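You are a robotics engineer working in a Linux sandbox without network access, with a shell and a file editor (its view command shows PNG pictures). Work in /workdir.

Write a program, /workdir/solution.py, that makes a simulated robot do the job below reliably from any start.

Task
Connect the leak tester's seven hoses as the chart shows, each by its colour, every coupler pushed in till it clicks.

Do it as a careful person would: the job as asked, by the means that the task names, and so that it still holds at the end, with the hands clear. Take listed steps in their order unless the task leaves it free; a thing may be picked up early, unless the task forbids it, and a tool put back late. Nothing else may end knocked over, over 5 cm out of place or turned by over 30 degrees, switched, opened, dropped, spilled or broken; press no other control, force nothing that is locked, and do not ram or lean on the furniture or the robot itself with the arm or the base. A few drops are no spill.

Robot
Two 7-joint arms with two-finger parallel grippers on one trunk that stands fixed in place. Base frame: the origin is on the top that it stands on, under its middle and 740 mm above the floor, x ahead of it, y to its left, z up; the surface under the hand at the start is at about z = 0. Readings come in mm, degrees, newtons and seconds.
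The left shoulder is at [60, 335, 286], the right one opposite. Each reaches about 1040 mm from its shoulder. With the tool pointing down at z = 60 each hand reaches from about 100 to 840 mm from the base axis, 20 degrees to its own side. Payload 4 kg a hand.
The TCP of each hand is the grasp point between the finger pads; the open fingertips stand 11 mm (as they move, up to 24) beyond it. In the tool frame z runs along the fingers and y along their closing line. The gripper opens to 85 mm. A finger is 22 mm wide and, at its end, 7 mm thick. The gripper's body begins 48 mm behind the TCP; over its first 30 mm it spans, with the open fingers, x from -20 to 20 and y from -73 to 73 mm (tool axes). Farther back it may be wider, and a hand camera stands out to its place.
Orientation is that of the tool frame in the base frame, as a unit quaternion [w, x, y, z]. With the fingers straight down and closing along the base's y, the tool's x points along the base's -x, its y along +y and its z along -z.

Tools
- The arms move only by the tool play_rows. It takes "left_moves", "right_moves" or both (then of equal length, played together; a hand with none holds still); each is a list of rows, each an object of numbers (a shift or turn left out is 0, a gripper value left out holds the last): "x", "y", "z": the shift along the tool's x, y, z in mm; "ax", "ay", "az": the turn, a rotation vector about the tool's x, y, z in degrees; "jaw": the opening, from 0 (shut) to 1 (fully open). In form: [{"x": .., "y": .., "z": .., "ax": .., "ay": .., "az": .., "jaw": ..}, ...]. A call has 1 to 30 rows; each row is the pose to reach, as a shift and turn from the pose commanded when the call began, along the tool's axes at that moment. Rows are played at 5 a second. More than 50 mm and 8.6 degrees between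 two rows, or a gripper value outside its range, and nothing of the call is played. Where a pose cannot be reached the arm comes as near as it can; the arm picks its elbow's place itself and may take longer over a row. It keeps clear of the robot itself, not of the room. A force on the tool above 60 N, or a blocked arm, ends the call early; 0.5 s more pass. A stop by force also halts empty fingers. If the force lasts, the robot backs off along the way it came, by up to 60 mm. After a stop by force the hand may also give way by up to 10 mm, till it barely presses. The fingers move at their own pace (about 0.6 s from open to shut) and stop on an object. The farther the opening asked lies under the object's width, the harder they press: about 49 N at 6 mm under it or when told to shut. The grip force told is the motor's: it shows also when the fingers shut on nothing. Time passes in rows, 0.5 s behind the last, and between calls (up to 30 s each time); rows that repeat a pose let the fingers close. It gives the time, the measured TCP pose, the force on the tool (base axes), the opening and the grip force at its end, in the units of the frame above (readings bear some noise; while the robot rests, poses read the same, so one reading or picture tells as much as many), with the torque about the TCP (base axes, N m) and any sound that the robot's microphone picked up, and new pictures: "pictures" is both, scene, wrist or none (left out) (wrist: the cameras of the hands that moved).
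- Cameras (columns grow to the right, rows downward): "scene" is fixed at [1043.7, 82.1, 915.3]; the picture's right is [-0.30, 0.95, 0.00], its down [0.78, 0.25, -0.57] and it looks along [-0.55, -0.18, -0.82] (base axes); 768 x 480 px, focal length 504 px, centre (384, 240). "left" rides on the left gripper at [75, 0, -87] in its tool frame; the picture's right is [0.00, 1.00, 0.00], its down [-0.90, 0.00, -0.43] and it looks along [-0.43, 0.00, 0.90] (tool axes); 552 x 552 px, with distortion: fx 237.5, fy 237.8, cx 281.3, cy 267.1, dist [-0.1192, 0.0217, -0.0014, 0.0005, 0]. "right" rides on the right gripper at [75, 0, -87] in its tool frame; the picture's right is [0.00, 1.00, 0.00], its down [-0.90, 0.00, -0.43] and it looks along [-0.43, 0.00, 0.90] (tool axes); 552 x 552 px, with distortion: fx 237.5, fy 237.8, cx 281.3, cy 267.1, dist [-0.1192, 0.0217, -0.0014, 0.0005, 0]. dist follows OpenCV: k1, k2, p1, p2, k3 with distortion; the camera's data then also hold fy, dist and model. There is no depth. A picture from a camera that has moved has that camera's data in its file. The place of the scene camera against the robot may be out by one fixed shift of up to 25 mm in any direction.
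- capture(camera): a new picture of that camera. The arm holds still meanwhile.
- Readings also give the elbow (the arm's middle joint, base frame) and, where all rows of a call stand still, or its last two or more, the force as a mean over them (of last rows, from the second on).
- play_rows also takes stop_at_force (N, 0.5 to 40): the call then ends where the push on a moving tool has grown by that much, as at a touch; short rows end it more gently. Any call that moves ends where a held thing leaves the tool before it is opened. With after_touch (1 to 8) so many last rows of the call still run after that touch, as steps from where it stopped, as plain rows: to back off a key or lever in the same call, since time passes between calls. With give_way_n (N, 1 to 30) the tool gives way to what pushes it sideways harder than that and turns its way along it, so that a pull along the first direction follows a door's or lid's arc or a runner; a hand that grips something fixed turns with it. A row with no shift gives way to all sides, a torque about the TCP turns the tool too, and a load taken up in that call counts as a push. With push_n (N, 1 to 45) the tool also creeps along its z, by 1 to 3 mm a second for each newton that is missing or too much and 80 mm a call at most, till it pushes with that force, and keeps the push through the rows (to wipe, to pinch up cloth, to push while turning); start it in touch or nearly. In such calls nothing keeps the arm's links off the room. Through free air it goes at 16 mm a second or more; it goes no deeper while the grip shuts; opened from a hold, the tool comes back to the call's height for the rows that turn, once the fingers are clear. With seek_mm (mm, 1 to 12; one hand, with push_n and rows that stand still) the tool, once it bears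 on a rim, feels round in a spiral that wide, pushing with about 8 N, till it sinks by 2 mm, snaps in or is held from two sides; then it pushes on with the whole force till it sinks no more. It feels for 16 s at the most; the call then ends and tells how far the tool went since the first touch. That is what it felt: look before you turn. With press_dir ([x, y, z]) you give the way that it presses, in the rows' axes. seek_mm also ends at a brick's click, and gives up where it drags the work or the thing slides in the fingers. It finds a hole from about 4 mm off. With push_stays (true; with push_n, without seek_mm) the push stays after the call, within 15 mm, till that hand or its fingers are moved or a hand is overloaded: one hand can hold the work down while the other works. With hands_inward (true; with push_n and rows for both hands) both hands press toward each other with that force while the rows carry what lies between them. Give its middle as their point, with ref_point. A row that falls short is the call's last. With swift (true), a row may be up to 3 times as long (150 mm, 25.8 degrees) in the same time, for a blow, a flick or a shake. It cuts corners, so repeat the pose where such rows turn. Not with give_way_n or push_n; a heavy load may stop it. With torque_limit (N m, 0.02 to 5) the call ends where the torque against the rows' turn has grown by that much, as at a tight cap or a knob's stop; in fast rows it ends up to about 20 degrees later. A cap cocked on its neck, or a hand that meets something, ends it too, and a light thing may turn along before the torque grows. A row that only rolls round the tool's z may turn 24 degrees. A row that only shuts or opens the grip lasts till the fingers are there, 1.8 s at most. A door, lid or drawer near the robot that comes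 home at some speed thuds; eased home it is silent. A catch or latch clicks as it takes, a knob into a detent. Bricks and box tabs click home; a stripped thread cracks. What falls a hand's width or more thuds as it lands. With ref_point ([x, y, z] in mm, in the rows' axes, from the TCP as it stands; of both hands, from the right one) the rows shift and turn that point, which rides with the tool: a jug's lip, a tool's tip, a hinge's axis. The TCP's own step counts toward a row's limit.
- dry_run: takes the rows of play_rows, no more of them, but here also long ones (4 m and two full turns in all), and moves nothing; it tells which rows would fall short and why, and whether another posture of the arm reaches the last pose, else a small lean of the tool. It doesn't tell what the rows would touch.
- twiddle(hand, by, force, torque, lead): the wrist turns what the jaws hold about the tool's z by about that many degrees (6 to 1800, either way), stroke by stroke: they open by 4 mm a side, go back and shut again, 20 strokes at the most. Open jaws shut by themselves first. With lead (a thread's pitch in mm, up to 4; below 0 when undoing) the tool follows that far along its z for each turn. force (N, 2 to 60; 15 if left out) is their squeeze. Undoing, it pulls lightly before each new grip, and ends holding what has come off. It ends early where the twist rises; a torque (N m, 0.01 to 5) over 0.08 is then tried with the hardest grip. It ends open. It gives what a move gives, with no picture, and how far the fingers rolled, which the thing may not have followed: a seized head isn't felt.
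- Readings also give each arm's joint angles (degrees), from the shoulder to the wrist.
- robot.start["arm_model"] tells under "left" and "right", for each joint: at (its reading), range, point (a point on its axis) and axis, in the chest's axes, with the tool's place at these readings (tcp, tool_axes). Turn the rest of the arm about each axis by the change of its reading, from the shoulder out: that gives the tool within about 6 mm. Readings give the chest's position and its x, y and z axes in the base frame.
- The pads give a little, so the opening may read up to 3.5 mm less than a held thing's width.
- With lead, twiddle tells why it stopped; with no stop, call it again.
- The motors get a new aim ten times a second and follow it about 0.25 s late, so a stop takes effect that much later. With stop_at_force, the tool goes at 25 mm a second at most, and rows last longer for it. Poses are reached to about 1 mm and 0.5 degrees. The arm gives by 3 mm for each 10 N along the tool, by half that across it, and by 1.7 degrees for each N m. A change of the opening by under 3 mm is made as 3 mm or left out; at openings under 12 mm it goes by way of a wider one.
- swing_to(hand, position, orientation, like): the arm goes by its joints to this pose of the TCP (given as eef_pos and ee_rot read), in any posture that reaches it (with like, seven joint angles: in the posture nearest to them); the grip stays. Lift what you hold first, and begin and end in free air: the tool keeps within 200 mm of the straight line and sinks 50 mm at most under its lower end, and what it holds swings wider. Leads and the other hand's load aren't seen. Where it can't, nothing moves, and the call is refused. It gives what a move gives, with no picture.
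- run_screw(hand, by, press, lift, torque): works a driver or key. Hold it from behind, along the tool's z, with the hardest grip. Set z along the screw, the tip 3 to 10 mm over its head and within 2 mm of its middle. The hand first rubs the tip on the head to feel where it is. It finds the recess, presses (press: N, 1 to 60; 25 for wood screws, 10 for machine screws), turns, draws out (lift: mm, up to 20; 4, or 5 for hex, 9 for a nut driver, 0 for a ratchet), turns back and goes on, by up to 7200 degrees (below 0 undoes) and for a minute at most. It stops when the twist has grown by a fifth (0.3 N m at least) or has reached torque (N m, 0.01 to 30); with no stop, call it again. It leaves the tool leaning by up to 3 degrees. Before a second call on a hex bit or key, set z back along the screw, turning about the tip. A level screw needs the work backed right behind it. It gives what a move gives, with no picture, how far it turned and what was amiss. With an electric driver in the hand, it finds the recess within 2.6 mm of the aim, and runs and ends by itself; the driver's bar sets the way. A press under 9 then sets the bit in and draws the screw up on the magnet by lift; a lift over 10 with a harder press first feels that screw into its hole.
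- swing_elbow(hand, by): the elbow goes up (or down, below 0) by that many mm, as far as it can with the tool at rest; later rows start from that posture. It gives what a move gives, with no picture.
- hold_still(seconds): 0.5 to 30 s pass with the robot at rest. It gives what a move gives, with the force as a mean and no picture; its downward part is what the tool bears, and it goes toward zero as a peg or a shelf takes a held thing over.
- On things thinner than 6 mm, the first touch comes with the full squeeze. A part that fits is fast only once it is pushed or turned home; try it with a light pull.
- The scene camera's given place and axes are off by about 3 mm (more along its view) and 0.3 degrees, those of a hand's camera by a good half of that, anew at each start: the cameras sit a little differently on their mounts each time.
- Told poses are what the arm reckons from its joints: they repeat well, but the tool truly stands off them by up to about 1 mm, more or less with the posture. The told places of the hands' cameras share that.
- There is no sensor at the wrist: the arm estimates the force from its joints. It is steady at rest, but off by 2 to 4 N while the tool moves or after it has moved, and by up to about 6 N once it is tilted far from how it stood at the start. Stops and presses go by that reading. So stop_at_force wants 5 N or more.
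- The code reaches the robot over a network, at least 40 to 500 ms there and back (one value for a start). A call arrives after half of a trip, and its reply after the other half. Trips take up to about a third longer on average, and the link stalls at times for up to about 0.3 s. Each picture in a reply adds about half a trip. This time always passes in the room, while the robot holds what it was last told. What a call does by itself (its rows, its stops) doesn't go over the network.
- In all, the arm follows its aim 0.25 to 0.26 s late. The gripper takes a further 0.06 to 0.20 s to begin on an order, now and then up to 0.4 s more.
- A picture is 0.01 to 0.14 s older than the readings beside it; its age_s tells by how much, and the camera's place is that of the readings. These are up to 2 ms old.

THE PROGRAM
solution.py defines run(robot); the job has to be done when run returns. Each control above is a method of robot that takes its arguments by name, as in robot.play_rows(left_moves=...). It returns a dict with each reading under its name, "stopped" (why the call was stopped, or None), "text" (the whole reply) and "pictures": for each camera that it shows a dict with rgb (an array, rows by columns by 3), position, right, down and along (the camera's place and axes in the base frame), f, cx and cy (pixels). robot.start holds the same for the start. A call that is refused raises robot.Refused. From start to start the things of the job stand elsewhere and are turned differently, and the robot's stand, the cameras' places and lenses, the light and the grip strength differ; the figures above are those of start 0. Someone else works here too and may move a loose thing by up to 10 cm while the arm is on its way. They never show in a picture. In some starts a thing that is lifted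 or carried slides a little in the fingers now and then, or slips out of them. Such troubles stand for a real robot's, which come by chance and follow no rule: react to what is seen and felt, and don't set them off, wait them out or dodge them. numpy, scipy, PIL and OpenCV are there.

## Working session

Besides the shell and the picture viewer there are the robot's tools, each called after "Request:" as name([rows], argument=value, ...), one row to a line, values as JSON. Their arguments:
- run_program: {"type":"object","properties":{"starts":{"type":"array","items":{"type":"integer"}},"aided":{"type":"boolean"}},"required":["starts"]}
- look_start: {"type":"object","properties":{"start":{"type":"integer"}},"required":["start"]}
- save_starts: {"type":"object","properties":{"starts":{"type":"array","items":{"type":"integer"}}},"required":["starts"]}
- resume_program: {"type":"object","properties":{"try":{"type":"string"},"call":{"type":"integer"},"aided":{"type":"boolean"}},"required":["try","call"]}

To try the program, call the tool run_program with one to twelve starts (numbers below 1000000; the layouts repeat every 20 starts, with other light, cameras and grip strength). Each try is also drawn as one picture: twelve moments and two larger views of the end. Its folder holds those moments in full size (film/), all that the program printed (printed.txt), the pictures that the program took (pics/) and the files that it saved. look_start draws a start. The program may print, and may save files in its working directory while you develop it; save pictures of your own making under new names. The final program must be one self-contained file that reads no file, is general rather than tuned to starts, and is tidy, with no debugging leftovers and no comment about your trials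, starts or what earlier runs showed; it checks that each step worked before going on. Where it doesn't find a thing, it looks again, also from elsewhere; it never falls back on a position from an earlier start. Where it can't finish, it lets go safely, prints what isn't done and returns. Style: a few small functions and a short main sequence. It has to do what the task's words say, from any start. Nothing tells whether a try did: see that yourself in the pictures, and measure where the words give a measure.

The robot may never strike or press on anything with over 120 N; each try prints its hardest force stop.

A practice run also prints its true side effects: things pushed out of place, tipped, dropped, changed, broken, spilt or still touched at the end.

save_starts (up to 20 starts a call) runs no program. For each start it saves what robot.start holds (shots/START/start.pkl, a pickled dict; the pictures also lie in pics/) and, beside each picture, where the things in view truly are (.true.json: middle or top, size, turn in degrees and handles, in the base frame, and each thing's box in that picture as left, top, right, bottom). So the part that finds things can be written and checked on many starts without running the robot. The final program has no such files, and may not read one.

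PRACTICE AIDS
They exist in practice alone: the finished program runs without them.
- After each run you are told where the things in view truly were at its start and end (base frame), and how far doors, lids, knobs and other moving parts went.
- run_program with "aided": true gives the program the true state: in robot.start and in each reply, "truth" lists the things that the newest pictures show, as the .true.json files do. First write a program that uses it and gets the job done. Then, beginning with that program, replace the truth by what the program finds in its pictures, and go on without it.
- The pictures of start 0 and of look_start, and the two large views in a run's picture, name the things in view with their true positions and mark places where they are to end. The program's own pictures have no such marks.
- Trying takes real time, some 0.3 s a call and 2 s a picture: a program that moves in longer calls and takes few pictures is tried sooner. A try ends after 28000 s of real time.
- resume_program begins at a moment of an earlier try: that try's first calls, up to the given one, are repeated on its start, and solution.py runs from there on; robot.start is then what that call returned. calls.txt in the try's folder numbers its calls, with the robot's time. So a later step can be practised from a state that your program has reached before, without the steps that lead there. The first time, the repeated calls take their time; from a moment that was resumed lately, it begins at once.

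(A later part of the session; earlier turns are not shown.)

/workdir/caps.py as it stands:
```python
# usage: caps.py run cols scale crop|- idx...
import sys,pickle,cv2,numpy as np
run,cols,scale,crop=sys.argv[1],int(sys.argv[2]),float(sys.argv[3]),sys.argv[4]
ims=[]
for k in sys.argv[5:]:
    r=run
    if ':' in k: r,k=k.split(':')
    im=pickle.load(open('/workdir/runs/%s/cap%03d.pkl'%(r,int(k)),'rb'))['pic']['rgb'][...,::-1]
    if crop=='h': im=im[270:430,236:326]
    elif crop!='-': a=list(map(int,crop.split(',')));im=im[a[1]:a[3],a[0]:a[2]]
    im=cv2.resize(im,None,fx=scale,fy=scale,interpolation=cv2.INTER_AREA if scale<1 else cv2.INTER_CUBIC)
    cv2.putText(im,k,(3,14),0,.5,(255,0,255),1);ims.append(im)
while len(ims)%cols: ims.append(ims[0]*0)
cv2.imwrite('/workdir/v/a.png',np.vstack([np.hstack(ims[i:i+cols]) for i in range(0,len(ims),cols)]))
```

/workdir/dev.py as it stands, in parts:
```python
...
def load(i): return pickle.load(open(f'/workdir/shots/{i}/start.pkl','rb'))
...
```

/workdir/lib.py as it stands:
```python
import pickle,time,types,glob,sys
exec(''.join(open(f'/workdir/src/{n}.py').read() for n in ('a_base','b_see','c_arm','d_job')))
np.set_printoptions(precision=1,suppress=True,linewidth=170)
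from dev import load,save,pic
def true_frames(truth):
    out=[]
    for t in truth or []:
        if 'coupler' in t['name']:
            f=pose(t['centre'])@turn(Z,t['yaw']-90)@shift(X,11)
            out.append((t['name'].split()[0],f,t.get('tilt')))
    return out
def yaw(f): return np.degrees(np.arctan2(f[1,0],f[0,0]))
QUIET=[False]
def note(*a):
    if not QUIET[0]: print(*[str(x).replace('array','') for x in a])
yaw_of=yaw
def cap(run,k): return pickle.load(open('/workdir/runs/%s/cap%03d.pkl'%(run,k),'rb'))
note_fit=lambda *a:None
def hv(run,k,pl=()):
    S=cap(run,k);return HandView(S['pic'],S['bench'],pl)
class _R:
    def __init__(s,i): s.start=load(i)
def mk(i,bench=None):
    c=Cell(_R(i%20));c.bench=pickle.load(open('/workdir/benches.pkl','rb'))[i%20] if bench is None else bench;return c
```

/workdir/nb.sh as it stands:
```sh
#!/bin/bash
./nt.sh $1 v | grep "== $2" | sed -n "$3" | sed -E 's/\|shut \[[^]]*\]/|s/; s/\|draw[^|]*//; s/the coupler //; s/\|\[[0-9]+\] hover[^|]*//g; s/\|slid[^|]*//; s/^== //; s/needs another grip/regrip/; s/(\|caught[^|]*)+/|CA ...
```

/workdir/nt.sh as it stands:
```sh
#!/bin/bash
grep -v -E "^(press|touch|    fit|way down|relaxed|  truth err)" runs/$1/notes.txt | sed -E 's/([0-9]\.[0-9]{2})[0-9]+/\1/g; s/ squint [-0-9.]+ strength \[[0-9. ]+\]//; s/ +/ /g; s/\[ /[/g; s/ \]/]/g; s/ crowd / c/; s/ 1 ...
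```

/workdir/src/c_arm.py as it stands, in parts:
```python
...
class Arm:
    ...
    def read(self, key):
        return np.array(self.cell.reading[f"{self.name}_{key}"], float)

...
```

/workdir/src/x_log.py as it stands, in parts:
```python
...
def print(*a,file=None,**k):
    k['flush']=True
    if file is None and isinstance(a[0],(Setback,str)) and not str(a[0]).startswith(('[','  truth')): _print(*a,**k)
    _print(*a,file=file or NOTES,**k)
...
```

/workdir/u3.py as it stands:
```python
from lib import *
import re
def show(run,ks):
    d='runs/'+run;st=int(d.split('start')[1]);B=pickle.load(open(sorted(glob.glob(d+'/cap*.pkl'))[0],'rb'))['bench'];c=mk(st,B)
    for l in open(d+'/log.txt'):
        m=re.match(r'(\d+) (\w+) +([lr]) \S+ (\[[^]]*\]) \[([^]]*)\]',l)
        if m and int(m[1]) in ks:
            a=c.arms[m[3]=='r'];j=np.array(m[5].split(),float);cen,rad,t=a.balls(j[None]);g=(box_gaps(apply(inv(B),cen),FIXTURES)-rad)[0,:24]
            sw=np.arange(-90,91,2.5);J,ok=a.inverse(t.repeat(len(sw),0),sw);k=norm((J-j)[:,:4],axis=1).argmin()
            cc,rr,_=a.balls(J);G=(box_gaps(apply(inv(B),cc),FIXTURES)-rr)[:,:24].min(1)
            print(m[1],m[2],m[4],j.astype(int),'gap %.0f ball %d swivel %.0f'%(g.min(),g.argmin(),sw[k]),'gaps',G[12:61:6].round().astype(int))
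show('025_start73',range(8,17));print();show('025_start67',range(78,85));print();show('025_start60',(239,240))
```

```bash
cd /workdir && sed -i '/^show(/d' u3.py && python - <<'EOF'
exec(open('/workdir/u3.py').read())
show('028_start87',range(167,176))
EOF
sed -n '/^1213 /,/^1224 /p' runs/028_start107/log.txt | cut -c1-140 | sed -E 's/ +/ /g'; awk '/== white/{c++} c>=1&&c<=4' runs/028_start107/notes.txt | grep -E "slid|hover|shut" | cut -c1-80 | tr '\n' '|'; python -c "
import pickle;print(pickle.load(open('/workdir/shots/0/start.pkl','rb'))['arm_model']['right']['range'])"; ./nb.sh 028_start87 red 1,10p 190
```

```text
167 captu [115.2 640.9 115.5] [ 14  60 -16  46  18  74  26] gap 32 ball 8 swivel -15 gaps [-28 -11  16  32  31  24  11  -7 -31]
168 play_ [115.1 641.2 115.3] [ 14  60 -16  46  18  74  26] gap 32 ball 8 swivel -15 gaps [-28 -11  16  32  31  24  11  -7 -31]
169 swing [ 97.1 644.   88.4] [ 12  58 -16  54  18  67  25] gap 44 ball 13 swivel -12 gaps [-20   6  28  43  45  36  19  -2 -29]
170 play_ [ 97.8 648.2  25.5] [ 11  64 -16  56  21  61  24] gap 8 ball 13 swivel -15 gaps [-38 -28 -10   7  10   1 -13 -35 -38]
171 play_ [116.9 646.9  26.1] [ 13  66 -16  50  20  65  24] gap -1 ball 8 swivel -15 gaps [-34 -28 -23  -1  -4 -11 -23 -42 -37]
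172 captu [116.9 646.9  26.1] [ 13  66 -16  50  20  65  24] gap -1 ball 8 swivel -15 gaps [-34 -28 -23  -1  -4 -11 -23 -42 -37]
173 play_ [129.3 642.5  28. ] [ 14  67 -16  46  20  67  23] gap -9 ball 8 swivel -15 gaps [-44 -38 -32  -9 -11 -17 -27 -44 -38]
174 play_ [128.3 641.   25.5] [ 14  67 -16  47  20  66  22] gap -9 ball 8 swivel -15 gaps [-43 -37 -33  -9 -11 -17 -28 -44 -37]
175 play_ [128.3 640.9  32.1] [ 14  66 -16  47  20  67  22] gap -3 ball 8 swivel -15 gaps [-42 -36 -26  -3  -5 -11 -22 -40 -38]
1213 swing r 2419.2 [218.1 273.3 87.1] [ 15 34 -2 107 8 33 149] [ 1.2 0.4 -0.6] 29.4 []
1214 play_ r 2422.4 [224.4 278.1 26.2] [ 15 41 -2 108 10 25 147] [ 1.1 0.4 -0.5] 29.4 []
1215 play_ r 2423.6 [224.2 278.2 26.5] [ 15 41 -2 108 10 25 147] [0.5 0.5 0.7] 15.5 []
1216 play_ r 2425.4 [204.9 263.4 32.5] [ 17 39 -1 112 11 23 145] [1.4 1. 0.7] 15.5 []
1217 play_ r 2428.9 [204.8 263.2 105. ] [ 15 30 -3 109 9 34 148] [ 1.1 0.4 -1.2] 15.5 []
1218 play_ r 2432.1 [204.8 263.2 104.7] [ 15 30 -3 109 9 34 148] [ 1.3 0.3 -1.2] 15.5 []
1219 play_ r 2435.9 [204.8 263.3 27. ] [ 16 40 -2 112 11 22 145] [ 0.6 0.8 -1.1] 15.5 []
1220 play_ r 2437.1 [204.7 263.1 26.8] [ 16 40 -2 112 11 22 144] [ 0.5 0.2 -0.9] 29.4 []
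1221 play_ r 2440.5 [197.6 257.2 96.8] [ 16 30 -3 111 9 32 147] [ 0.8 -0.1 -1.2] 29.4 []
1222 play_ r 2441.8 [197.9 257.4 97.1] [ 16 30 -3 111 9 32 147] [ 1.3 0.2 -0.6] 59.5 []
1223 play_ r 2446.5 [198. 257.6 200.5] [ 15 20 -4 103 6 50 150] [ 0.1 -0.4 -1. ] 60.1 []
1224 swing r 2450.6 [164.9 175.6 178.8] [ 52 20 39 114 -3 52 89] [ 0.6 -0.1 -0.1] 59.5 []
[1038] hover [-0.5 -1.2] 0 0.73|slid [-0.3  0.  -0.4] [ 1.5 -0.2  0.6]|[1044] hover [-19.   3.] 4 0.4|shut [0.1 0.4 0.2] 3.7|[1066] hover [-1.5 -1.3] -1 0.7|slid [0.6 0.2 0.2] [ 1.2  1.2 -0.2]|[1075] hover [-0.  0.] -29 0.0|shut [-0.9 -0.1 -0.2] 3.7|shut [ 0.2 -0.2  0. ] 4.0|[1116] hover [-0.5 -2.5] -3 0.64|slid [-0.  -0.2 -0.6] [2.8 0.1 2.1]|[1123] hover [-20.5   4.5] 3 0.45|shut [-0.2 -0.7  0.8] 3.1|[[-175.0, 175.0], [-126.0, 126.0], [-175.0, 175.0], [2.0, 145.0], [-175.0, 175.0], [-117.0, 117.0], [-175.0, 175.0]]
red 0|[4,8] [201 705 8]y37 [232 664 8]y37|p 13 l inf,inf [0 -4 0 -2] c0|p 11 l inf,inf [0 -4 0 -2] c0.1|p 11 Sr 7.7,6.3 [0 0 -30 0] c0.5|s 15.6|lay down 120 650 50 17.4|!! regrip
red 1|[34,38] [123 650 8]y44 [99 684 8]y49|p 11 l inf,inf [0 -4 0 -2] c12.4|p 13 l inf,inf [0 -4 0 -2] c0.7|p 13 Sr 5.7,4.6 [25 0 -20 0] c0.8|s 15.6|lay down 105 714 0 inf|!! regrip
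red 2|[52,56] [123 656 9]y57t3 [96 681 9]y69t2|p 11 l 17.7,inf [0 -4 0 0] c0.8|p 13 l 17.6,inf [0 -4 0 0] c0.4|p 13 Sr 5.6,4.7 [0 0 -30 0] c0.4|s 15.6|lay down 105 710 50 14.7|!! regrip
red 3|[73,77] [133 672 8]y47 [108 710 8]y50|p 11 l inf,inf [0 -4 0 -2] c0.1|p 13 l inf,inf [0 -4 0 -2] c0.4|p 11 Sl 5.4,6.2 [0 0 -10 0] c0.4|s 15.1|lay down 75 645 25 9.3|!! regrip
red 4|[100,104] [65 697 8]y21 [75 643 8]y24|p 13 l 14.4,inf [0 0 0 0] c0.8|p 11 l 14.1,inf [0 0 0 0] c0.7|p 11 Sl 3.6,8.8 [25 0 0 0] c1.1|s 15.6|lay down 75 646 0 8|!! regrip
red 5|[120,124] [52 696 8]y23 [72 642 8]y23|p 13 l 12.9,inf [0 4 0 0] c1|p 11 l 12.3,inf [0 -4 0 0] c0.8|p 11 Sl 3.9,7.4 [25 0 -10 2] c0|s 3.6|haul 120 652 -25 320 15 5.6|HAULED|!! has not c
red 6|[161,165] [116 648 8]y-7 [122 632 8]y41|p 11 l 17.6,inf [0 4 0 -1] c0.2|p 13 l inf,inf [0 -4 0 -2] c19.9|s 15.1|[182] port [11. -1.] 1.01|DROOP|lay down 75 526 25 5.9|!! out of the lef
red 7|[201,205] [57 639 8]y-1 [84 533 8]y24|p 13 l 11.,inf [0 0 5 0] c0|p 11 r 10.3,9.8 [0 4 10 -1] c1.8|s 15.1|[219] port [10.5 -1.] 1.08|PLUGGED 13
red 0|[235,239] [103 549 8]y48|p 11 l 12.6,13.1 [0 -4 5 -1] c0.6|s 15.1|[256] port [10.9 -1.] 1.03|!! has not clicked yet
red 1|[278,282] [35 600 47]y-4t-12|p 11 78 r 18.6,13.3 [0 24 20 0] c8.5|s 15.6|UNPLUG 11 depth 8.3 [-1.7 -0.7] [0 1 1] F [-25 5 0]|!! does not come out
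```

```bash
cd /workdir && python caps.py 028_start107 4 .75 90,50,462,340 1034 1038 1062 1091 1112 1206 1229 1252
```

```text
(no output)
```

View /workdir/v/a.png

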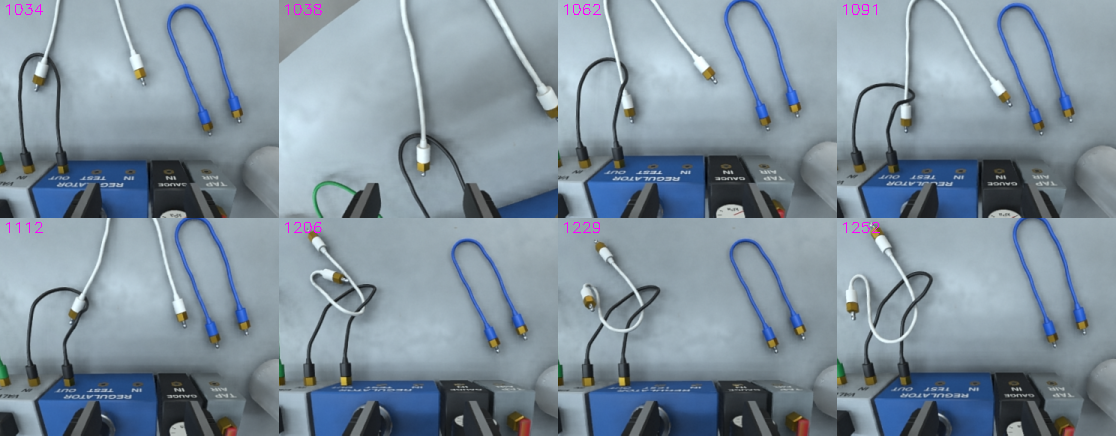

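```bash
cd /workdir && ls && wc -l src/* && cat src/a_base.py
```

```text
__pycache__
benches.pkl
blocks.py
build.sh
caps.py
det.py
detcmp.py
dev.py
ed.py
fake.py
head.py
kin.py
layouts.pkl
lib.py
mkres.py
mont.py
nb.sh
nt.sh
old
p1.py
p2.py
p3.py
p4.py
p5.py
p6.py
p7.py
p8.py
pics
pr.py
q1.py
q2.py
q3.py
r1.py
r2.py
r3.py
r4.py
rooms.py
runs
s1.py
sb.sh
sc.py
shots
snap.py
solution.py
src
st.py
start0
surveys.pkl
surveys.py
t1.py
t2.py
t3.py
t4.py
t5.py
t6.py
t7.py
t8.py
t9.py
u1.pkl
u1.py
u2.pkl
u2.py
u3.py
u4.py
v
z1.py
z2.py
z3.py
z4.py
z5.py
   99 src/a_base.py
  217 src/b_see.py
  253 src/c_arm.py
  563 src/d_job.py
   43 src/x_exp.py
   46 src/x_log.py
   21 src/x_resume.py
   21 src/x_survey.py
 1263 total
"""Connects the leak tester's seven hoses.

Lengths are in mm, angles in degrees, poses are 4 x 4 matrices in the base frame.
Bench frame: origin on the table under the first port, x out of the tester's face, y along the ports, z up.
Coupler frame: origin on its axis where the sleeve is gripped, x toward the hose.
"""
from collections import Counter, namedtuple
from contextlib import suppress
from functools import partial

import cv2
import numpy as np
from numpy.linalg import inv, norm
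from scipy.ndimage import maximum_filter, percentile_filter
from scipy.spatial.transform import Rotation

X, Y, Z = np.eye(3)

# The tester, in the bench frame.
PORTS = np.array([(0, y, 50) for y in (0, 58, 116, 168, 220, 278, 330, 382, 440, 492, 550, 602, 660, 712)], float)
MODULES = {"blue": (90, 246), "green": (414, 518), "orange": (524, 628)}
FIXTURES = np.array([[(-70, -26, 0), (0, 738, 100)],        # body
                     [(-70, -26, 0), (-22, 738, 138)],      # fittings on top
                     [(-48, 35, 0), (-27, 81, 153)],        # gauge
                     [(-175, 50, 0), (-155, 662, 392)]])    # chart

# The chart: the two ports of each hose.
CHART = {"blue": (0, 2), "white": (1, 3), "black": (4, 5), "green": (6, 8),
         "orange": (7, 10), "yellow": (9, 12), "red": (11, 13)}

# A coupler: the radii of its body and its nipple, and how far its tip and its nut's face lie ahead of the grip.
RADIUS, TIP_RADIUS, NOSE, NUT = 8, 3, 37, 25

FINGERTIP, OPENING, HOVER, STANDOFF = 23.5, 30, 90, 22


class Setback(Exception):
    """A step did not work; the job goes on from a new look."""


# ---------------------------------------------------------------- geometry

def unit(v):
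    return v / norm(v, axis=-1, keepdims=True)


def grid(*axes):
    """All combinations of the given values, one per row."""
    return np.stack(np.meshgrid(*axes, indexing="ij"), -1).reshape(-1, len(axes)).astype(float)


def pose(position=(0, 0, 0), rotation=np.eye(3)):
    position = np.asarray(position, float)
    result = np.tile(np.eye(4), np.broadcast_shapes(position.shape[:-1], rotation.shape[:-2]) + (1, 1))
    result[..., :3, :3], result[..., :3, 3] = rotation, position
    return result


def shift(axis, length):
    return pose(np.multiply.outer(length, axis))


def turn(axis, angle):
    cross = np.cross(np.eye(3), axis)
    angle = np.radians(angle)[..., None, None]
    return pose(rotation=np.eye(3) + np.sin(angle) * cross + (1 - np.cos(angle)) * cross @ cross)


def apply(frame, points):
    return points @ frame[..., :3, :3].swapaxes(-1, -2) + frame[..., None, :3, 3]


def leaning(twist, roll, pitch):
    """The tool pointing down in a frame, its camera on the +x side, then leant over and twisted."""
    return turn(Z, twist) @ turn(X, roll) @ turn(Y, pitch) @ turn(X, 180)


def heading(frame):
    return np.degrees(np.arctan2(frame[..., 1, 0], frame[..., 0, 0]))


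def level(frame, height):
    """The frame laid flat at this height."""
    return pose(np.r_[frame[:2, 3], height]) @ turn(Z, heading(frame))


def as_row(change):
    return np.r_[change[:3, 3], Rotation.from_matrix(change[:3, :3]).as_rotvec(degrees=True)]


def as_pose(rows):
    return pose(rows[..., :3], Rotation.from_rotvec(rows[..., 3:], degrees=True).as_matrix())


def box_gaps(points, boxes):
    """How far each point is from the nearest of these boxes."""
    return np.min([norm(np.maximum(low - points, points - high).clip(0), axis=-1) for low, high in boxes], 0)
```

```bash
cd /workdir && cat src/d_job.py
```

```text
# ---------------------------------------------------------------- looking for the work

def locate_bench(cell):
    """Finds the tester in the three cameras' pictures; while it does not show, the hands rise for a wider look."""
    pictures = cell.reading["pictures"]
    for _ in range(4):
        views = {name: View(picture) for name, picture in pictures.items()}
        bench, score = find_bench(views.values())
        if score > 80:
            return find_bench([views["left"], views["right"]], bench)[0]
        for arm in cell.arms:
            arm.slide(shift(Z, 50) @ arm.aim, stop_at_force=10)
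        pictures = {name: cell.call("capture", camera=name)["pictures"][name] for name in pictures}
    raise Setback("the tester is not in sight")


def survey(cell, x, y):
    """Three pictures of the table round this spot, by the arm that gets there most easily."""
    twist, roll, pitch = grid((-30, 0, 30), range(-45, 46, 15), (-30, -15, 0, 15)).T
    places = pose([(0, 45, 0), (0, 0, 0), (0, -45, 0)]) @ turn(Y, [0, 18, 0]) @ shift(Z, [-190, -205, -190])
    tools = cell.bench @ pose((x, y, 0)) @ leaning(twist, roll, pitch)[:, None] @ places
    costs = np.array([arm.posture(tools)[0] + 4 * arm.parked for arm in cell.arms])
    costs += (twist / 30) ** 2 + (roll / 15) ** 2 + (pitch / 20) ** 2
    arm, best = np.unravel_index(costs.argmin(), costs.shape)
    arm, views = cell.arms[arm], []
    arm.go(*tools[best])
    for tool in tools[best]:
        if views:
            arm.slide(tool, 35)
        views.append(arm.look())
    return views


def sits_in(cell, frame, port):
    """Whether a coupler at this frame is in the port, home or not."""
    local = inv(cell.mouth(port)) @ frame
    return local[0, 3] < NOSE + 6 and norm(local[1:3, 3]) < 13 and local[0, 0] > .8


def assign(cell, views, colour, frames, vacant):
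    """Which coupler goes into which port: each to its own side of the hose's bend, unless it sits in a port."""
    if len(frames) == 2:
        first, second = (inv(cell.bench) @ follow_hose(views, colour, frame)[0][5] for frame in frames)
        ports = vacant if np.cross((first + second)[:3, 0], (second - first)[:3, 3])[2] > 0 else vacant[::-1]
    else:
        ports = sorted(vacant, key=lambda port: norm((cell.mouth(port) - frames[0])[:3, 3]))
    if any(sits_in(cell, frame, port) for frame, port in zip(frames, ports[::-1])):
        ports = ports[::-1]
    return dict(zip(ports, frames))


class End:
    """One end of a hose: where the pictures show its coupler and its mate, and the port that it goes into."""

    def __init__(self, cell, views, colour, port, frames):
        other, frame = sum(CHART[colour]) - port, frames[port]
        self.views, self.colour, self.port, self.side = views, colour, port, np.sign(port - other)
        self.mate = (inv(cell.bench) @ frames[other])[:3, 3] if other in frames else PORTS[other] + NUT * X
        self.seated = sits_in(cell, frame, port)
        self.frame = pose(np.r_[frame[:2, 3], PORTS[port, 2]], cell.bench[:3, :3]) if self.seated else frame

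    def other_hoses(self, points):
        """How surely another hose is at each point. The end's own brass nut is not taken for the yellow hose."""
        nut, eyes = (self.frame @ shift(X, -19))[:3, 3], [view.pose[:3, 3] for view in self.views]
        off_nut = np.max([norm(np.cross(unit(points - eye), nut - eye), axis=-1) for eye in eyes], 0) > 14
        return np.maximum(occupied(self.views, points, self.colour, "steel", "yellow"),
                          occupied(self.views, points, self.colour, "steel") * off_nut)


def find_ends(cell, colour):
    """The ends of this hose that are still to be plugged in, looked for from up to five places."""
    vacant = [port for port in CHART[colour] if port not in cell.plugged]
    middle = PORTS[list(CHART[colour]), 1].mean()
    for look, (x, y) in enumerate(((55, -10), (130, -10), (70, -170), (70, 150), (55, -40))):
        x, y = (x, np.clip(middle + y, 0, 730)) + cell.random.uniform(-1, 1, 2) * (8, 15)
        views = survey(cell, x, y)
        frames = find_couplers(views, cell.bench, colour)[:len(vacant)]
        note_found(cell, colour, frames)
        if len(frames) == len(vacant) or frames and look:
            frames = assign(cell, views, colour, frames, vacant)
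            return [End(cell, views, colour, port, frames) for port in frames]
    return []


def plugged_end(cell, colour, port):
    """The end of this hose that is home in this port."""
    views = survey(cell, 55, PORTS[list(CHART[colour]), 1].mean())
    return End(cell, views, colour, port, {port: cell.mouth(port) @ shift(X, NUT)})


# ---------------------------------------------------------------- planning

# Ways to grip: twist, roll, pitch, and the place where the fingers come down.
# Places 0 and 1 are at the coupler's nose, then comes the sleeve, and the others lie along the hose.
SLEEVE = 2
TO_PLUG = grid([0], (-4, 0, 4), (0, 5, 10, 15, 25, 35), range(10))
TO_SHIFT = grid((-25, 0, 25, 155, 180, 205), [0], range(-50, 41, 10), range(SLEEVE, 10))
IN_PORT = grid([0], range(-48, 49, 8), (0, 5, 10, 20, 30, 40), [SLEEVE])
TIP_CORNERS = grid((-11, 11), (-21, 21), [FINGERTIP])

Grip = namedtuple("Grip", "cost risk arm way on_sleeve")

# What to do with a hose as one try after another fails.
PURPOSES = ("plug", "plug", "shift", "plug", "shift", "haul")


def above_table(tools):
    """These tool poses, drawn back as far as the fingertips need to clear the table."""
    lowest = apply(tools, TIP_CORNERS)[..., 2].min(-1)
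    return tools @ shift(Z, (1.2 - lowest).clip(0) / tools[..., 2, 2].clip(max=-.3))


def grip_tools(frames, grips):
    """The tool poses for these ways to grip at these frames, with the fingertips past the axis."""
    twist, roll, pitch, _ = grips.T
    along = -np.cos(np.radians(twist)) * np.sign(pitch) * (np.abs(pitch) - 10).clip(0) / 4
    return above_table(frames @ shift(X, along) @ leaning(twist, roll, pitch) @ shift(Z, 10 - FINGERTIP))


def with_hover(tools):
    return np.stack([tools @ shift(Z, -HOVER), tools], -3)


def crowding(views, tools, opening):
    """From 0 to 1, how surely something lies where the fingertips would come down and shut."""
    x, side, part, up = grid(range(-12, 13, 2), (-1, 1), np.linspace(0, 1, 6), (2, 8)).T
    y = side * (11.5 + part * (np.reshape(opening, (-1, 1)) / 2 - 4))
    points = apply(tools, np.stack(np.broadcast_arrays(x, y, FINGERTIP - up), -1))
    return 1 - np.exp(-15 * occupied(views, points).mean(1))


def hindrance(end, tools):
    """The cost of what the open fingers would land on, and of the other hoses that they would take between them."""
    nudged = (tools[:, None] @ shift(X, [-3, 0, 3])).reshape(-1, 4, 4)
    above = apply(tools, grid(range(-12, 13, 4), (-20, -17, -14, 14, 17, 20), range(-44, 1, 4)))
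    between = apply(tools, grid(range(-12, 13, 4), range(-10, 11, 2), range(-44, 21, 4)))
    return (10 * crowding(end.views, nudged, OPENING - 6).reshape(-1, 3).min(1)
            + 100 * occupied(end.views, above).mean(1) + 150 * end.other_hoses(between).mean(1))


def plan_plug(arm, port, holds):
    """For each way of holding: the cost of plugging into the port, and the best roll about the port's axis."""
    rolls = np.arange(-45, 46, 9.)
    stations = arm.cell.mouth(port) @ pose([(NOSE + STANDOFF, 0, 35), (NUT, 0, 0)])
    tools = stations @ (turn(X, rolls)[:, None] @ holds[:, None, None])
    cost = arm.posture(tools.reshape(-1, 2, 4, 4), 1)[0].reshape(len(holds), -1) + (rolls / 24) ** 2
    return cost.min(1), rolls[cost.argmin(1)]


def plan_grip(cell, end, grips, daring):
    """The best of these ways to grip, with the tool poses from where the fingers come down to where they shut."""
    twist, roll, pitch, entry = *grips.T[:3], grips[:, 3].astype(int)
    goal = np.full_like(entry, SLEEVE) if grips is TO_PLUG else entry
    hose, clarity = follow_hose(end.views, end.colour, end.frame)
    places, sure = np.r_[end.frame @ shift(X, [-32, -16]), hose], np.r_[1, 1, 1, np.minimum.accumulate(clarity)]
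    first, last = grip_tools(places[entry], grips), grip_tools(places[goal], grips)
    risk = hindrance(end, first)
    cost = risk + 2 * (entry != goal) + np.abs(entry - SLEEVE) / 2 + np.abs(pitch - 10) / 12
    cost += (roll / (30 if end.seated else 5)) ** 2 + 4 * np.sin(np.radians(twist)) ** 2 + (np.abs(twist) > 90)
    cost += 40 * (.45 - sure[entry]).clip(0) + daring * cell.random.random(len(grips))
    tools = np.concatenate([with_hover(first), with_hover(last)], 1) if grips is TO_PLUG else with_hover(last)
    costs = np.array([cost + arm.posture(tools, 4 * end.seated)[0] + 2 * arm.parked for arm in cell.arms])
    if grips is TO_PLUG:
        holds = inv(end.frame) @ last[entry == SLEEVE]
        costs += [plan_plug(arm, end.port, holds)[0].repeat(len(places)) for arm in cell.arms]
    arm, best = np.unravel_index(costs.argmin(), costs.shape)
    note("plan", end.port, len(grips), cell.arms[arm].name[0], costs.min(1), grips[best].astype(int) - (0, 0, 0, 2), "crowd %.1f" % risk[best])
    passed = np.linspace(entry[best], goal[best], 1 + abs(entry[best] - goal[best])).astype(int)
    way = grip_tools(places[passed], grips[[best]])
    return Grip(costs.min(), risk[best], cell.arms[arm], way, goal[best] == SLEEVE)


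def knock_on(cell, end):
    """The cost of where plugging this end first would leave its mate: under a plugged coupler, or close beside it."""
    spread = end.side * (PORTS[end.port, 1] - end.mate[1])
    landing = PORTS[end.port, 1] - end.side * max(spread, 70)
    return 15 * sum(np.exp(-((landing - PORTS[port, 1]) / 35) ** 2) for port in cell.plugged) + max(0, 115 - spread) / 12


def easiest(cell, ends, daring):
    """The end that is best plugged in next, and its grip."""
    plans = [(end, plan_grip(cell, end, IN_PORT if end.seated else TO_PLUG, daring)) for end in ends]
    ranks = [min(grip.cost, 25) + knock_on(cell, end) + 2 * daring * cell.random.random() - 99 * end.seated
             for end, grip in plans]
    return plans[np.argmin(ranks)]


def choose(cell, colour, tries):
    """An end of this hose, its grip and the purpose. A hose that hides an end is hauled out by the other one."""
    ends, plugged = find_ends(cell, colour), cell.plugged.intersection(CHART[colour])
    rounds, step = divmod(tries, len(PURPOSES))
    purpose, daring = "haul" if not tries and len(ends) + len(plugged) < 2 else PURPOSES[step], 2 * step + rounds
    if ends:
        end, grip = easiest(cell, ends, daring)
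        if np.isfinite(grip.cost) and (end.seated or purpose == "plug" and grip.risk < 3 + daring):
            return end, grip, "plug"
        grip = plan_grip(cell, end, TO_SHIFT, daring)
        if np.isfinite(grip.cost) and not (plugged and purpose == "haul"):
            return end, grip, "haul" if purpose == "haul" else "shift"
    for port in plugged:
        end = plugged_end(cell, colour, port)
        grip = plan_grip(cell, end, IN_PORT, rounds)
        if np.isfinite(grip.cost):
            return end, grip, "haul"
    raise Setback("no coupler is in sight and within reach")


def plan_draw(arm, end):
    """The tool pose from which the held coupler's nose can rise without taking another hose along."""
    back, side = grid((0, 25, 40, 55, 70), (0, -20, 20)).T
    flat = level(end.frame, end.frame[2, 3])
    moves = pose(np.c_[back, side, 0 * back] @ flat[:3, :3].T)
    column = apply(moves @ flat, grid(range(-42, -9, 4), range(-12, 13, 4), range(10, 60, 3)))
    tools = shift(Z, 6) @ moves @ arm.aim
    cost = 6 * (1 - np.exp(-100 * end.other_hoses(column).mean(1))) + np.abs(back - 25) / 15 + np.abs(side) / 12
    cost += (arm.posture(tools[:, None], swivels=[arm.swivel()])[0] - 5).clip(0)
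    note("draw", back[cost.argmin()], side[cost.argmin()], (200 * end.other_hoses(column).mean(1)[[3, cost.argmin()]]))
    return tools[cost.argmin()]


def table_spots(arm, hold, xs, ys):
    """Places for the held end: x, y and heading in the bench frame, the coupler's frames and the tool poses."""
    now = heading(inv(arm.cell.bench) @ arm.pose() @ inv(hold))
    x, y, yaw = grid(xs, ys, np.arange(-50, 51, 25).clip(now - 90, now + 90)).T
    frames = arm.cell.bench @ pose(np.c_[x, y, 0 * x + RADIUS]) @ turn(Z, yaw)
    return x, y, yaw, frames, shift(Z, 2 - apply(frames @ hold, TIP_CORNERS)[..., 2].min(1)) @ frames @ hold


def plan_lay_down(arm, end, hold):
    """The tool pose that lays the held end on a free spot, within reach and on its own side of its mate."""
    cell, tool, view = arm.cell, arm.pose(), end.views[0]
    here = inv(cell.bench) @ tool @ inv(hold)
    x, y, yaw, frames, tools = table_spots(arm, hold, range(75, 200, 15), here[1, 3] + np.arange(-90, 91, 15))
    around = apply(frames, grid(range(-36, 30, 4), range(-26, 27, 4), (-4, 2, 14, 26, 38)))
    way = np.linspace(tool[:3, 3], tools[:, :3, 3], 12, axis=1)[:, :, None] * (1, 1, 0)
    way = (way + grid((-8, 0, 8), (-8, 0, 8), (30, 42))).reshape(len(x), -1, 3)
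    cost = 80 * occupied(end.views, around, end.colour).mean(1) + 20 * occupied(end.views, way, end.colour).mean(1)
    cost += 2 * view.sample(1 - view.seen, around).mean(1) + np.hypot(x - here[0, 3], y - here[1, 3]) / 60
    cost += (60 - end.side * (y - end.mate[1])).clip(0) / 5
    cost += (np.hypot(x - end.mate[0], y - end.mate[1]) - 150).clip(0) / 25
    cost += np.abs(yaw + 15 * end.side) / 50 + np.abs(yaw - heading(here)) / 80 + np.abs(x - 100) / 100
    best, usual = np.argsort(cost)[:250], leaning(0, 0, 3) @ shift(Z, -17)
    ways = np.stack([tool + 0 * tools[best], tools[best]], 1)
    cost = cost[best] + (arm.posture(ways[:, 1:])[0] + arm.posture(ways)[0].clip(max=25)) / 2
    plugging = np.array([plan_plug(each, end.port, usual[None])[0].clip(max=99) for each in cell.arms])
    taking = [each.posture(with_hover(frames[best] @ usual))[0] for each in cell.arms]
    cost += (taking + plugging - plugging.min()).min(0).clip(max=x[best] / 10)
    note("lay down", x[best[cost.argmin()]], y[best[cost.argmin()]].round(), yaw[best[cost.argmin()]], cost.min().round(1))
    return tools[best[cost.argmin()]]


def plan_haul(arm, end, hold):
    """Two tool poses: one high enough to draw the whole hose out of the others, one that lays it in the open."""
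    middle = PORTS[end.port, 1]
    x, y, yaw, frames, tools = table_spots(arm, hold, (120, 145, 170), middle + np.arange(-150, 151, 25))
    room = apply(frames, grid(range(-40, 110, 4), np.arange(-40, 41, 4) - 20 * end.side, (-4, 10, 24)))
    cost = 100 * occupied(end.views, room, end.colour).mean(1) + np.abs(y - middle) / 60 + np.abs(yaw) / 30
    spot, height, roll = grid(np.argsort(cost)[:40], (200, 260, 320), range(-45, 46, 15)).T
    spot = spot.astype(int)
    tops = frames[spot] @ pose(np.c_[0 * roll + 20, 0 * roll, height]) @ turn(X, roll) @ hold
    cost = cost[spot] + arm.posture(np.stack([arm.pose() + 0 * tops, tops, tools[spot]], 1))[0]
    best = (cost + (roll / 45) ** 2 - height / 20 + arm.cell.random.random(len(spot))).argmin()
    note("haul", x[spot[best]], y[spot[best]], yaw[spot[best]], height[best], roll[best], cost[best].round(1))
    return tops[best], tools[spot[best]]


# ---------------------------------------------------------------- taking a coupler and letting it go

def look_closely(arm, end, frame, slack):
    """Corrects the end's frame by a look within this slack of the given one; gives whether it did, and the picture."""
    view = arm.look(end.port)

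    def score(tries):
        return match([view], end.colour, tries) - (norm((tries - frame)[:, :3, 3], axis=1) / (2.5 * slack)) ** 2

    x, y, yaw = grid(range(-slack, slack + 1, 2), range(-10, 11, 2), (-15, 0, 15)).T
    tries = frame @ shift(X, x) @ shift(Y, y) @ turn(Z, yaw)
    found, clarity = climb(score, tries[score(tries).argmax()], (1, 1, 0, 0, 0, 4))
    note("hover", (inv(frame) @ found)[:2, 3], round(heading(inv(frame) @ found)), round(clarity, 2))
    if clarity > .2:
        end.frame = found
    return clarity > .2, view


def come_down(arm, tool, opening):
    """Sinks with the fingers open round whatever lies at this tool pose."""
    arm.jaws(opening)
    arm.swing(tool @ shift(Z, -62))
    arm.slide(tool, 5, stop_at_force=12)
    if (inv(arm.pose()) @ tool)[2, 3] > 6.5:
        raise Setback("something is in the fingers' way")
    return tool


def come_round(arm, end, way, insist):
    """Brings the open fingers round the sleeve by this way, looking as it goes; gives the tool pose aimed at."""
    way = inv(end.frame) @ way
    clear, view = look_closely(arm, end, end.frame, 10)
    if not clear and not insist:
        raise Setback("the coupler is no longer where it was")
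    tools = above_table(end.frame @ way)
    along, across, narrower = grid((-3, 0, 3), (-2, 0, 2), (0, 4, 8)).T
    entries = tools[0] @ shift(X, along) @ shift(Y, across)
    cost = 4 * crowding([view], entries, OPENING - narrower)
    best = (cost + (along / 6) ** 2 + (np.abs(across) + narrower / 2) ** 2 / 25).argmin()
    tool = come_down(arm, entries[best], OPENING - narrower[best])
    if len(way) > 1:
        all(arm.slide(tool, 6, stop_at_force=15) for tool in tools[1:])
        note("slid", (inv(tools[-1]) @ arm.pose())[:3, 3], force_in(arm))
        look_closely(arm, end, arm.pose() @ inv(way[-1]), 24)
        tool = above_table(end.frame @ way[-1])
        arm.slide(tool, 6, stop_at_force=15)
    return tool


def centred_hold(arm, frame):
    """The tool's pose in the frame of the coupler that it has just centred between its fingers."""
    across = arm.pose()[:3, 1]
    axis = unit(frame[:3, 0] - (frame[:3, 0] @ across) * across)
    origin = frame[:3, 3] - ((frame - arm.pose())[:3, 3] @ across) * across
    side = unit(np.cross(Z, axis))
    return inv(pose(origin, np.c_[axis, side, np.cross(axis, side)])) @ arm.pose()


def take(arm, end, grip, insist):
    """Shuts the fingers on the end; tells whether they hold its sleeve firmly and where they were meant to."""
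    tool = come_round(arm, end, grip.way, insist) if grip.on_sleeve else come_down(arm, grip.way[0], OPENING - 4)
    short = (inv(arm.pose()) @ tool)[:3, 3]
    arm.jaws(0)
    note("shut", short, arm.read("opening"))
    if not 2 < arm.held_width() < 18:
        raise Setback("the fingers have not shut on one coupler or hose")
    return short[2] < 2.5 and abs(short[0]) < 7 and arm.held_width() > 13.5


def lift(arm, end):
    """Draws the held coupler out from under whatever covers it, then lifts it above the ports."""
    arm.slide(plan_draw(arm, end), stop_at_force=15)
    if not arm.slide(shift(Z, max(25, 82 - end.frame[2, 3])) @ arm.aim, stop_at_force=15):
        raise Setback("the hose is caught")


def lay_down(arm, tool):
    """Draws the held end low over the table, under the hanging hoses, as near to this tool pose as it will go."""
    arm.slide(shift(Z, max(0, tool[2, 3] + 18 - arm.aim[2, 3])) @ arm.aim, stop_at_force=15)
    with suppress(Setback):
        arm.carry(shift(Z, 18) @ tool, tool, step=14)
    arm.slide(shift(Z, tool[2, 3] - arm.aim[2, 3]) @ arm.aim, 5, stop_at_force=15)


def let_go(arm, entry):
    """Opens the fingers and rises. While a hose holds the hand back, it edges toward the pose where it came in."""
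    if arm.held_width():
        arm.jaws(OPENING)
    for opening in (60, 85, 40, 85, 10, 85) * 3:
        free = arm.slide(arm.aim @ shift(Z, -np.clip(120 - arm.aim[2, 3], 0, 70)), stop_at_force=12)
        arm.jaws(60 if free else opening)
        if free and arm.slide(shift(Z, max(1, 200 - arm.aim[2, 3])) @ arm.aim, stop_at_force=12):
            return
        slack = (entry - arm.aim)[:3, 3].clip(-25, 25) + arm.cell.random.normal(0, 10, 3)
        slack = slack * (1, 1, 0) + 12 * unit(arm.read("contact_force") + 1e-3)
        note("caught", force_in(arm), slack)
        arm.slide(pose(slack) @ arm.aim @ turn(Z, arm.cell.random.normal(0, 15)), stop_at_force=15)


# ---------------------------------------------------------------- plugging in

def line_up(arm, mouth, hold):
    """Brings the held coupler in front of a port's mouth; gives that mouth's frame as seen past the coupler."""
    arm.carry(mouth @ pose((NOSE + STANDOFF, 0, 35)) @ hold, mouth @ shift(X, NUT) @ hold, push=1)
    roll = turn(X, np.degrees(np.arctan2(-hold[2, 1], -hold[1, 1])))
    for height in (0, 15):
        arm.swing(mouth @ pose((NOSE + STANDOFF, 0, height)) @ hold)
        if arm.held_width() < 13:
            raise Setback("the coupler has slipped out of the fingers")
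        view = arm.look()
        squint = off_centre(view, pose((arm.pose() @ inv(hold))[:3, 3], mouth[:3, :3]) @ roll)
        arm.squints.append(np.median(arm.squints or [0]) + squint)
        view.pose = view.pose @ shift(X, squint)
        found, score = find_port(view, mouth)
        note("port", (inv(mouth) @ found)[:2, 3], round(score, 2), "squint", arm.squints[-1], "strength", arm.strength(arm.read("joint angles")[None]))
        if score > .35:
            return found
    return mouth


def depth_in(arm, mouth, hold):
    return NOSE - (inv(mouth) @ arm.pose() @ inv(hold))[0, 3]


def feel_for_hole(arm, mouth, hold):
    """Touches the port's rim, then tries spots round its middle till the nipple goes deeper. Gives the rim's depth."""
    depths, start = [], -9
    for y, z in ((0, 6.5), (0, -1), (0, -4), (0, 2), (2.7, -1), (-2.7, -1), (0, -7), (0, 5)):
        arm.swing(mouth @ pose((NOSE - start, y, z)) @ hold)
        arm.play([[]] * (5 if depths else 8), push_n=10, press_dir=(-hold[0, :3]).tolist())
        depths.append(depth_in(arm, mouth, hold))
        note("touch", y, z, *state(arm, mouth, hold))
        start = min(depths) - 4
        if depths[-1] > 17:
            break
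        if depths[-1] > min(depths) + 2:
            return min(depths)
    raise Setback("the coupler does not find the hole")


def press(arm, mouth, hold, clicks, rim=-np.inf):
    """Pushes till a new click is heard: steadily with the yielding wrist kept straight, in strokes, then steadily again."""
    def straight(step):
        return pose((arm.pose() @ inv(hold))[:3, 3], mouth[:3, :3]) @ pose(step) @ hold

    arm.swing(straight((0, 0, 0)))
    deepest, strokes = depth_in(arm, mouth, hold) + 14, [34, 42, 47, 52]
    for _ in range(22):
        force, lead = arm.read("contact_force") @ mouth[:3, :3], as_row(inv(arm.pose()) @ arm.aim)
        if arm.cell.clicks > clicks or norm(force) > 55 or depth_in(arm, mouth, hold) > deepest:
            break
        if (force[0] < 23 or not strokes) and norm(lead[:3]) < 22:
            step = np.interp(force[0], (13, 15, 30, 50), (7, 4, 4, 1.2))
            arm.slide(arm.aim @ inv(arm.pose()) @ straight(np.r_[-step, force[1:] / 5]))
        elif not strokes:
            break
        elif depth_in(arm, mouth, hold) < rim + 4.4:
            raise Setback("the coupler bears on the rim")
        else:
            arm.play(np.outer((.4, .8, 1, 1, 1, .3, 0), lead * (strokes.pop(0) / max(force[0], 19) - 1)))
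        note("press", *state(arm, mouth, hold), len(strokes))
    arm.swing(straight((0, 0, 0)))
    return arm.cell.clicks > clicks


def stays_in(arm, mouth, hold):
    """Tries the held coupler with a light pull."""
    depth = depth_in(arm, mouth, hold)
    arm.play([[]] * 8, push_n=10, press_dir=hold[0, :3].tolist())
    note("pull", *state(arm, mouth, hold))
    return depth_in(arm, mouth, hold) > depth - 5


def plug_in(arm, end, hold):
    """Takes the held coupler from the table into its port and pushes it; tells whether it clicked.

    If it will not enter, its nose may droop more than the pictures showed, and is raised for a second try.
    """
    lift(arm, end)
    roll, clicks = turn(X, plan_plug(arm, end.port, hold[None])[1][0]), arm.cell.clicks
    mouth = line_up(arm, arm.cell.mouth(end.port), roll @ hold)
    for droop in (0, 16):
        guess = roll @ shift(X, -NUT) @ turn(Y, droop) @ shift(X, NUT) @ hold
        before, home = mouth @ shift(X, [NOSE + STANDOFF, NUT]) @ guess
        if droop:
            note("DROOP")
            arm.carry(before, home, push=1)
        with suppress(Setback):
            return press(arm, mouth, guess, clicks, feel_for_hole(arm, mouth, guess))
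        arm.swing(before)
    raise Setback("the coupler does not enter the hole")


def unplug(arm, end, hold):
    """Pulls the held coupler straight out of its port."""
    cell, mouth = arm.cell, arm.cell.mouth(end.port)
    doubted, depth = set(cell.doubted), depth_in(arm, mouth, hold)
    arm.slide(pose(28 * mouth[:3, 0]) @ arm.aim, 4)
    note("UNPLUG", end.port, *state(arm, mouth, hold))
    if depth_in(arm, mouth, hold) > depth - 20 or not arm.held_width():
        cell.doubted |= cell.plugged & {end.port}
        arm.swing(arm.pose())
        raise Setback("the coupler does not come out")
    cell.plugged, cell.doubted = cell.plugged - {end.port}, doubted - {end.port}


def push_home(arm, end, hold):
    """Pushes home a coupler that sits in its port. One that has clicked before need only hold; any other comes out."""
    mouth = arm.cell.mouth(end.port)
    if press(arm, mouth, hold, arm.cell.clicks) or end.port in arm.cell.doubted and stays_in(arm, mouth, hold):
        return True
    unplug(arm, end, hold)
    raise Setback("the coupler will not go home")


def haul_out(arm, end, hold):
    """Draws the hose up out of its tangle by the held end and lays it in the open."""
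    if end.seated:
        unplug(arm, end, hold)
    else:
        lift(arm, end)
    top, low = plan_haul(arm, end, hold)
    arm.carry(top, low)
    note_scene(arm)
    arm.carry(shift(Z, 18) @ low)
    arm.slide(low, 5, stop_at_force=15)
    note("HAULED")


# ---------------------------------------------------------------- the job

def work_on(arm, end, purpose, firm):
    """Serves the purpose with the held end; tells whether that is home. Failing that, lays it in a better place."""
    hold = centred_hold(arm, end.frame) if purpose == "plug" else inv(level(end.frame, end.frame[2, 3])) @ arm.pose()
    try:
        if purpose == "haul":
            haul_out(arm, end, hold)
            return False
        if purpose == "plug" and end.seated:
            return push_home(arm, end, hold)
        if purpose == "plug" and firm:
            return plug_in(arm, end, hold)
        raise Setback("the coupler needs another grip")
    except Setback:
        if arm.held_width() and not sits_in(arm.cell, arm.pose() @ inv(hold), end.port):
            lay_down(arm, plan_lay_down(arm, end, hold))
        raise


def connect(cell, colour, tries):
    """One try at one end of a hose, from a new look."""
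    end, grip, purpose = choose(cell, colour, tries)
    arm, tool = grip.arm, grip.way[-1]
    if not end.seated:
        cell.doubted.discard(end.port)
    arm.go(*with_hover(tool), grip.way[0], tool, push=4 * end.seated)
    try:
        if not work_on(arm, end, purpose, take(arm, end, grip, insist=tries > 0 or end.seated)):
            raise Setback("the coupler has not clicked yet")
        cell.plugged.add(end.port)
        cell.doubted.discard(end.port)
        note("PLUGGED", end.port)
    finally:
        let_go(arm, tool)


def connect_all(cell):
    """Works along the tester toward the arm that stands beside it, and comes back to a hose that keeps failing."""
    _, y, _ = max(apply(inv(cell.bench), np.array([arm.shoulder for arm in cell.arms])).tolist())
    order, tries, spent = sorted(CHART, key=CHART.get, reverse=bool(y < PORTS[:, 1].mean())), note_first(), Counter()
    for _ in range(ATTEMPTS):
        if not cell.unfinished() and cell.doubted:
            cell.plugged.remove(min(cell.doubted))
        if not cell.unfinished():
            return
        colour = min(cell.unfinished(), key=lambda name: (spent[name] // 25, order.index(name)))
        note("==", colour, tries[colour], cell.reading["time"])
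        spent[colour] += 1
        try:
            connect(cell, colour, tries[colour])
            tries[colour] = 0
        except Setback as setback:
            note("!!", setback)
            tries[colour] += 1


def run(robot):
    cell = Cell(robot)
    try:
        cell.bench = locate_bench(cell)
        connect_all(cell)
        for arm in cell.arms:
            arm.park()
    except Setback as setback:
        print("Stopped:", setback)
    print("Not connected: " + ", ".join(cell.unfinished()) if cell.unfinished() else "All seven hoses are connected.")
```

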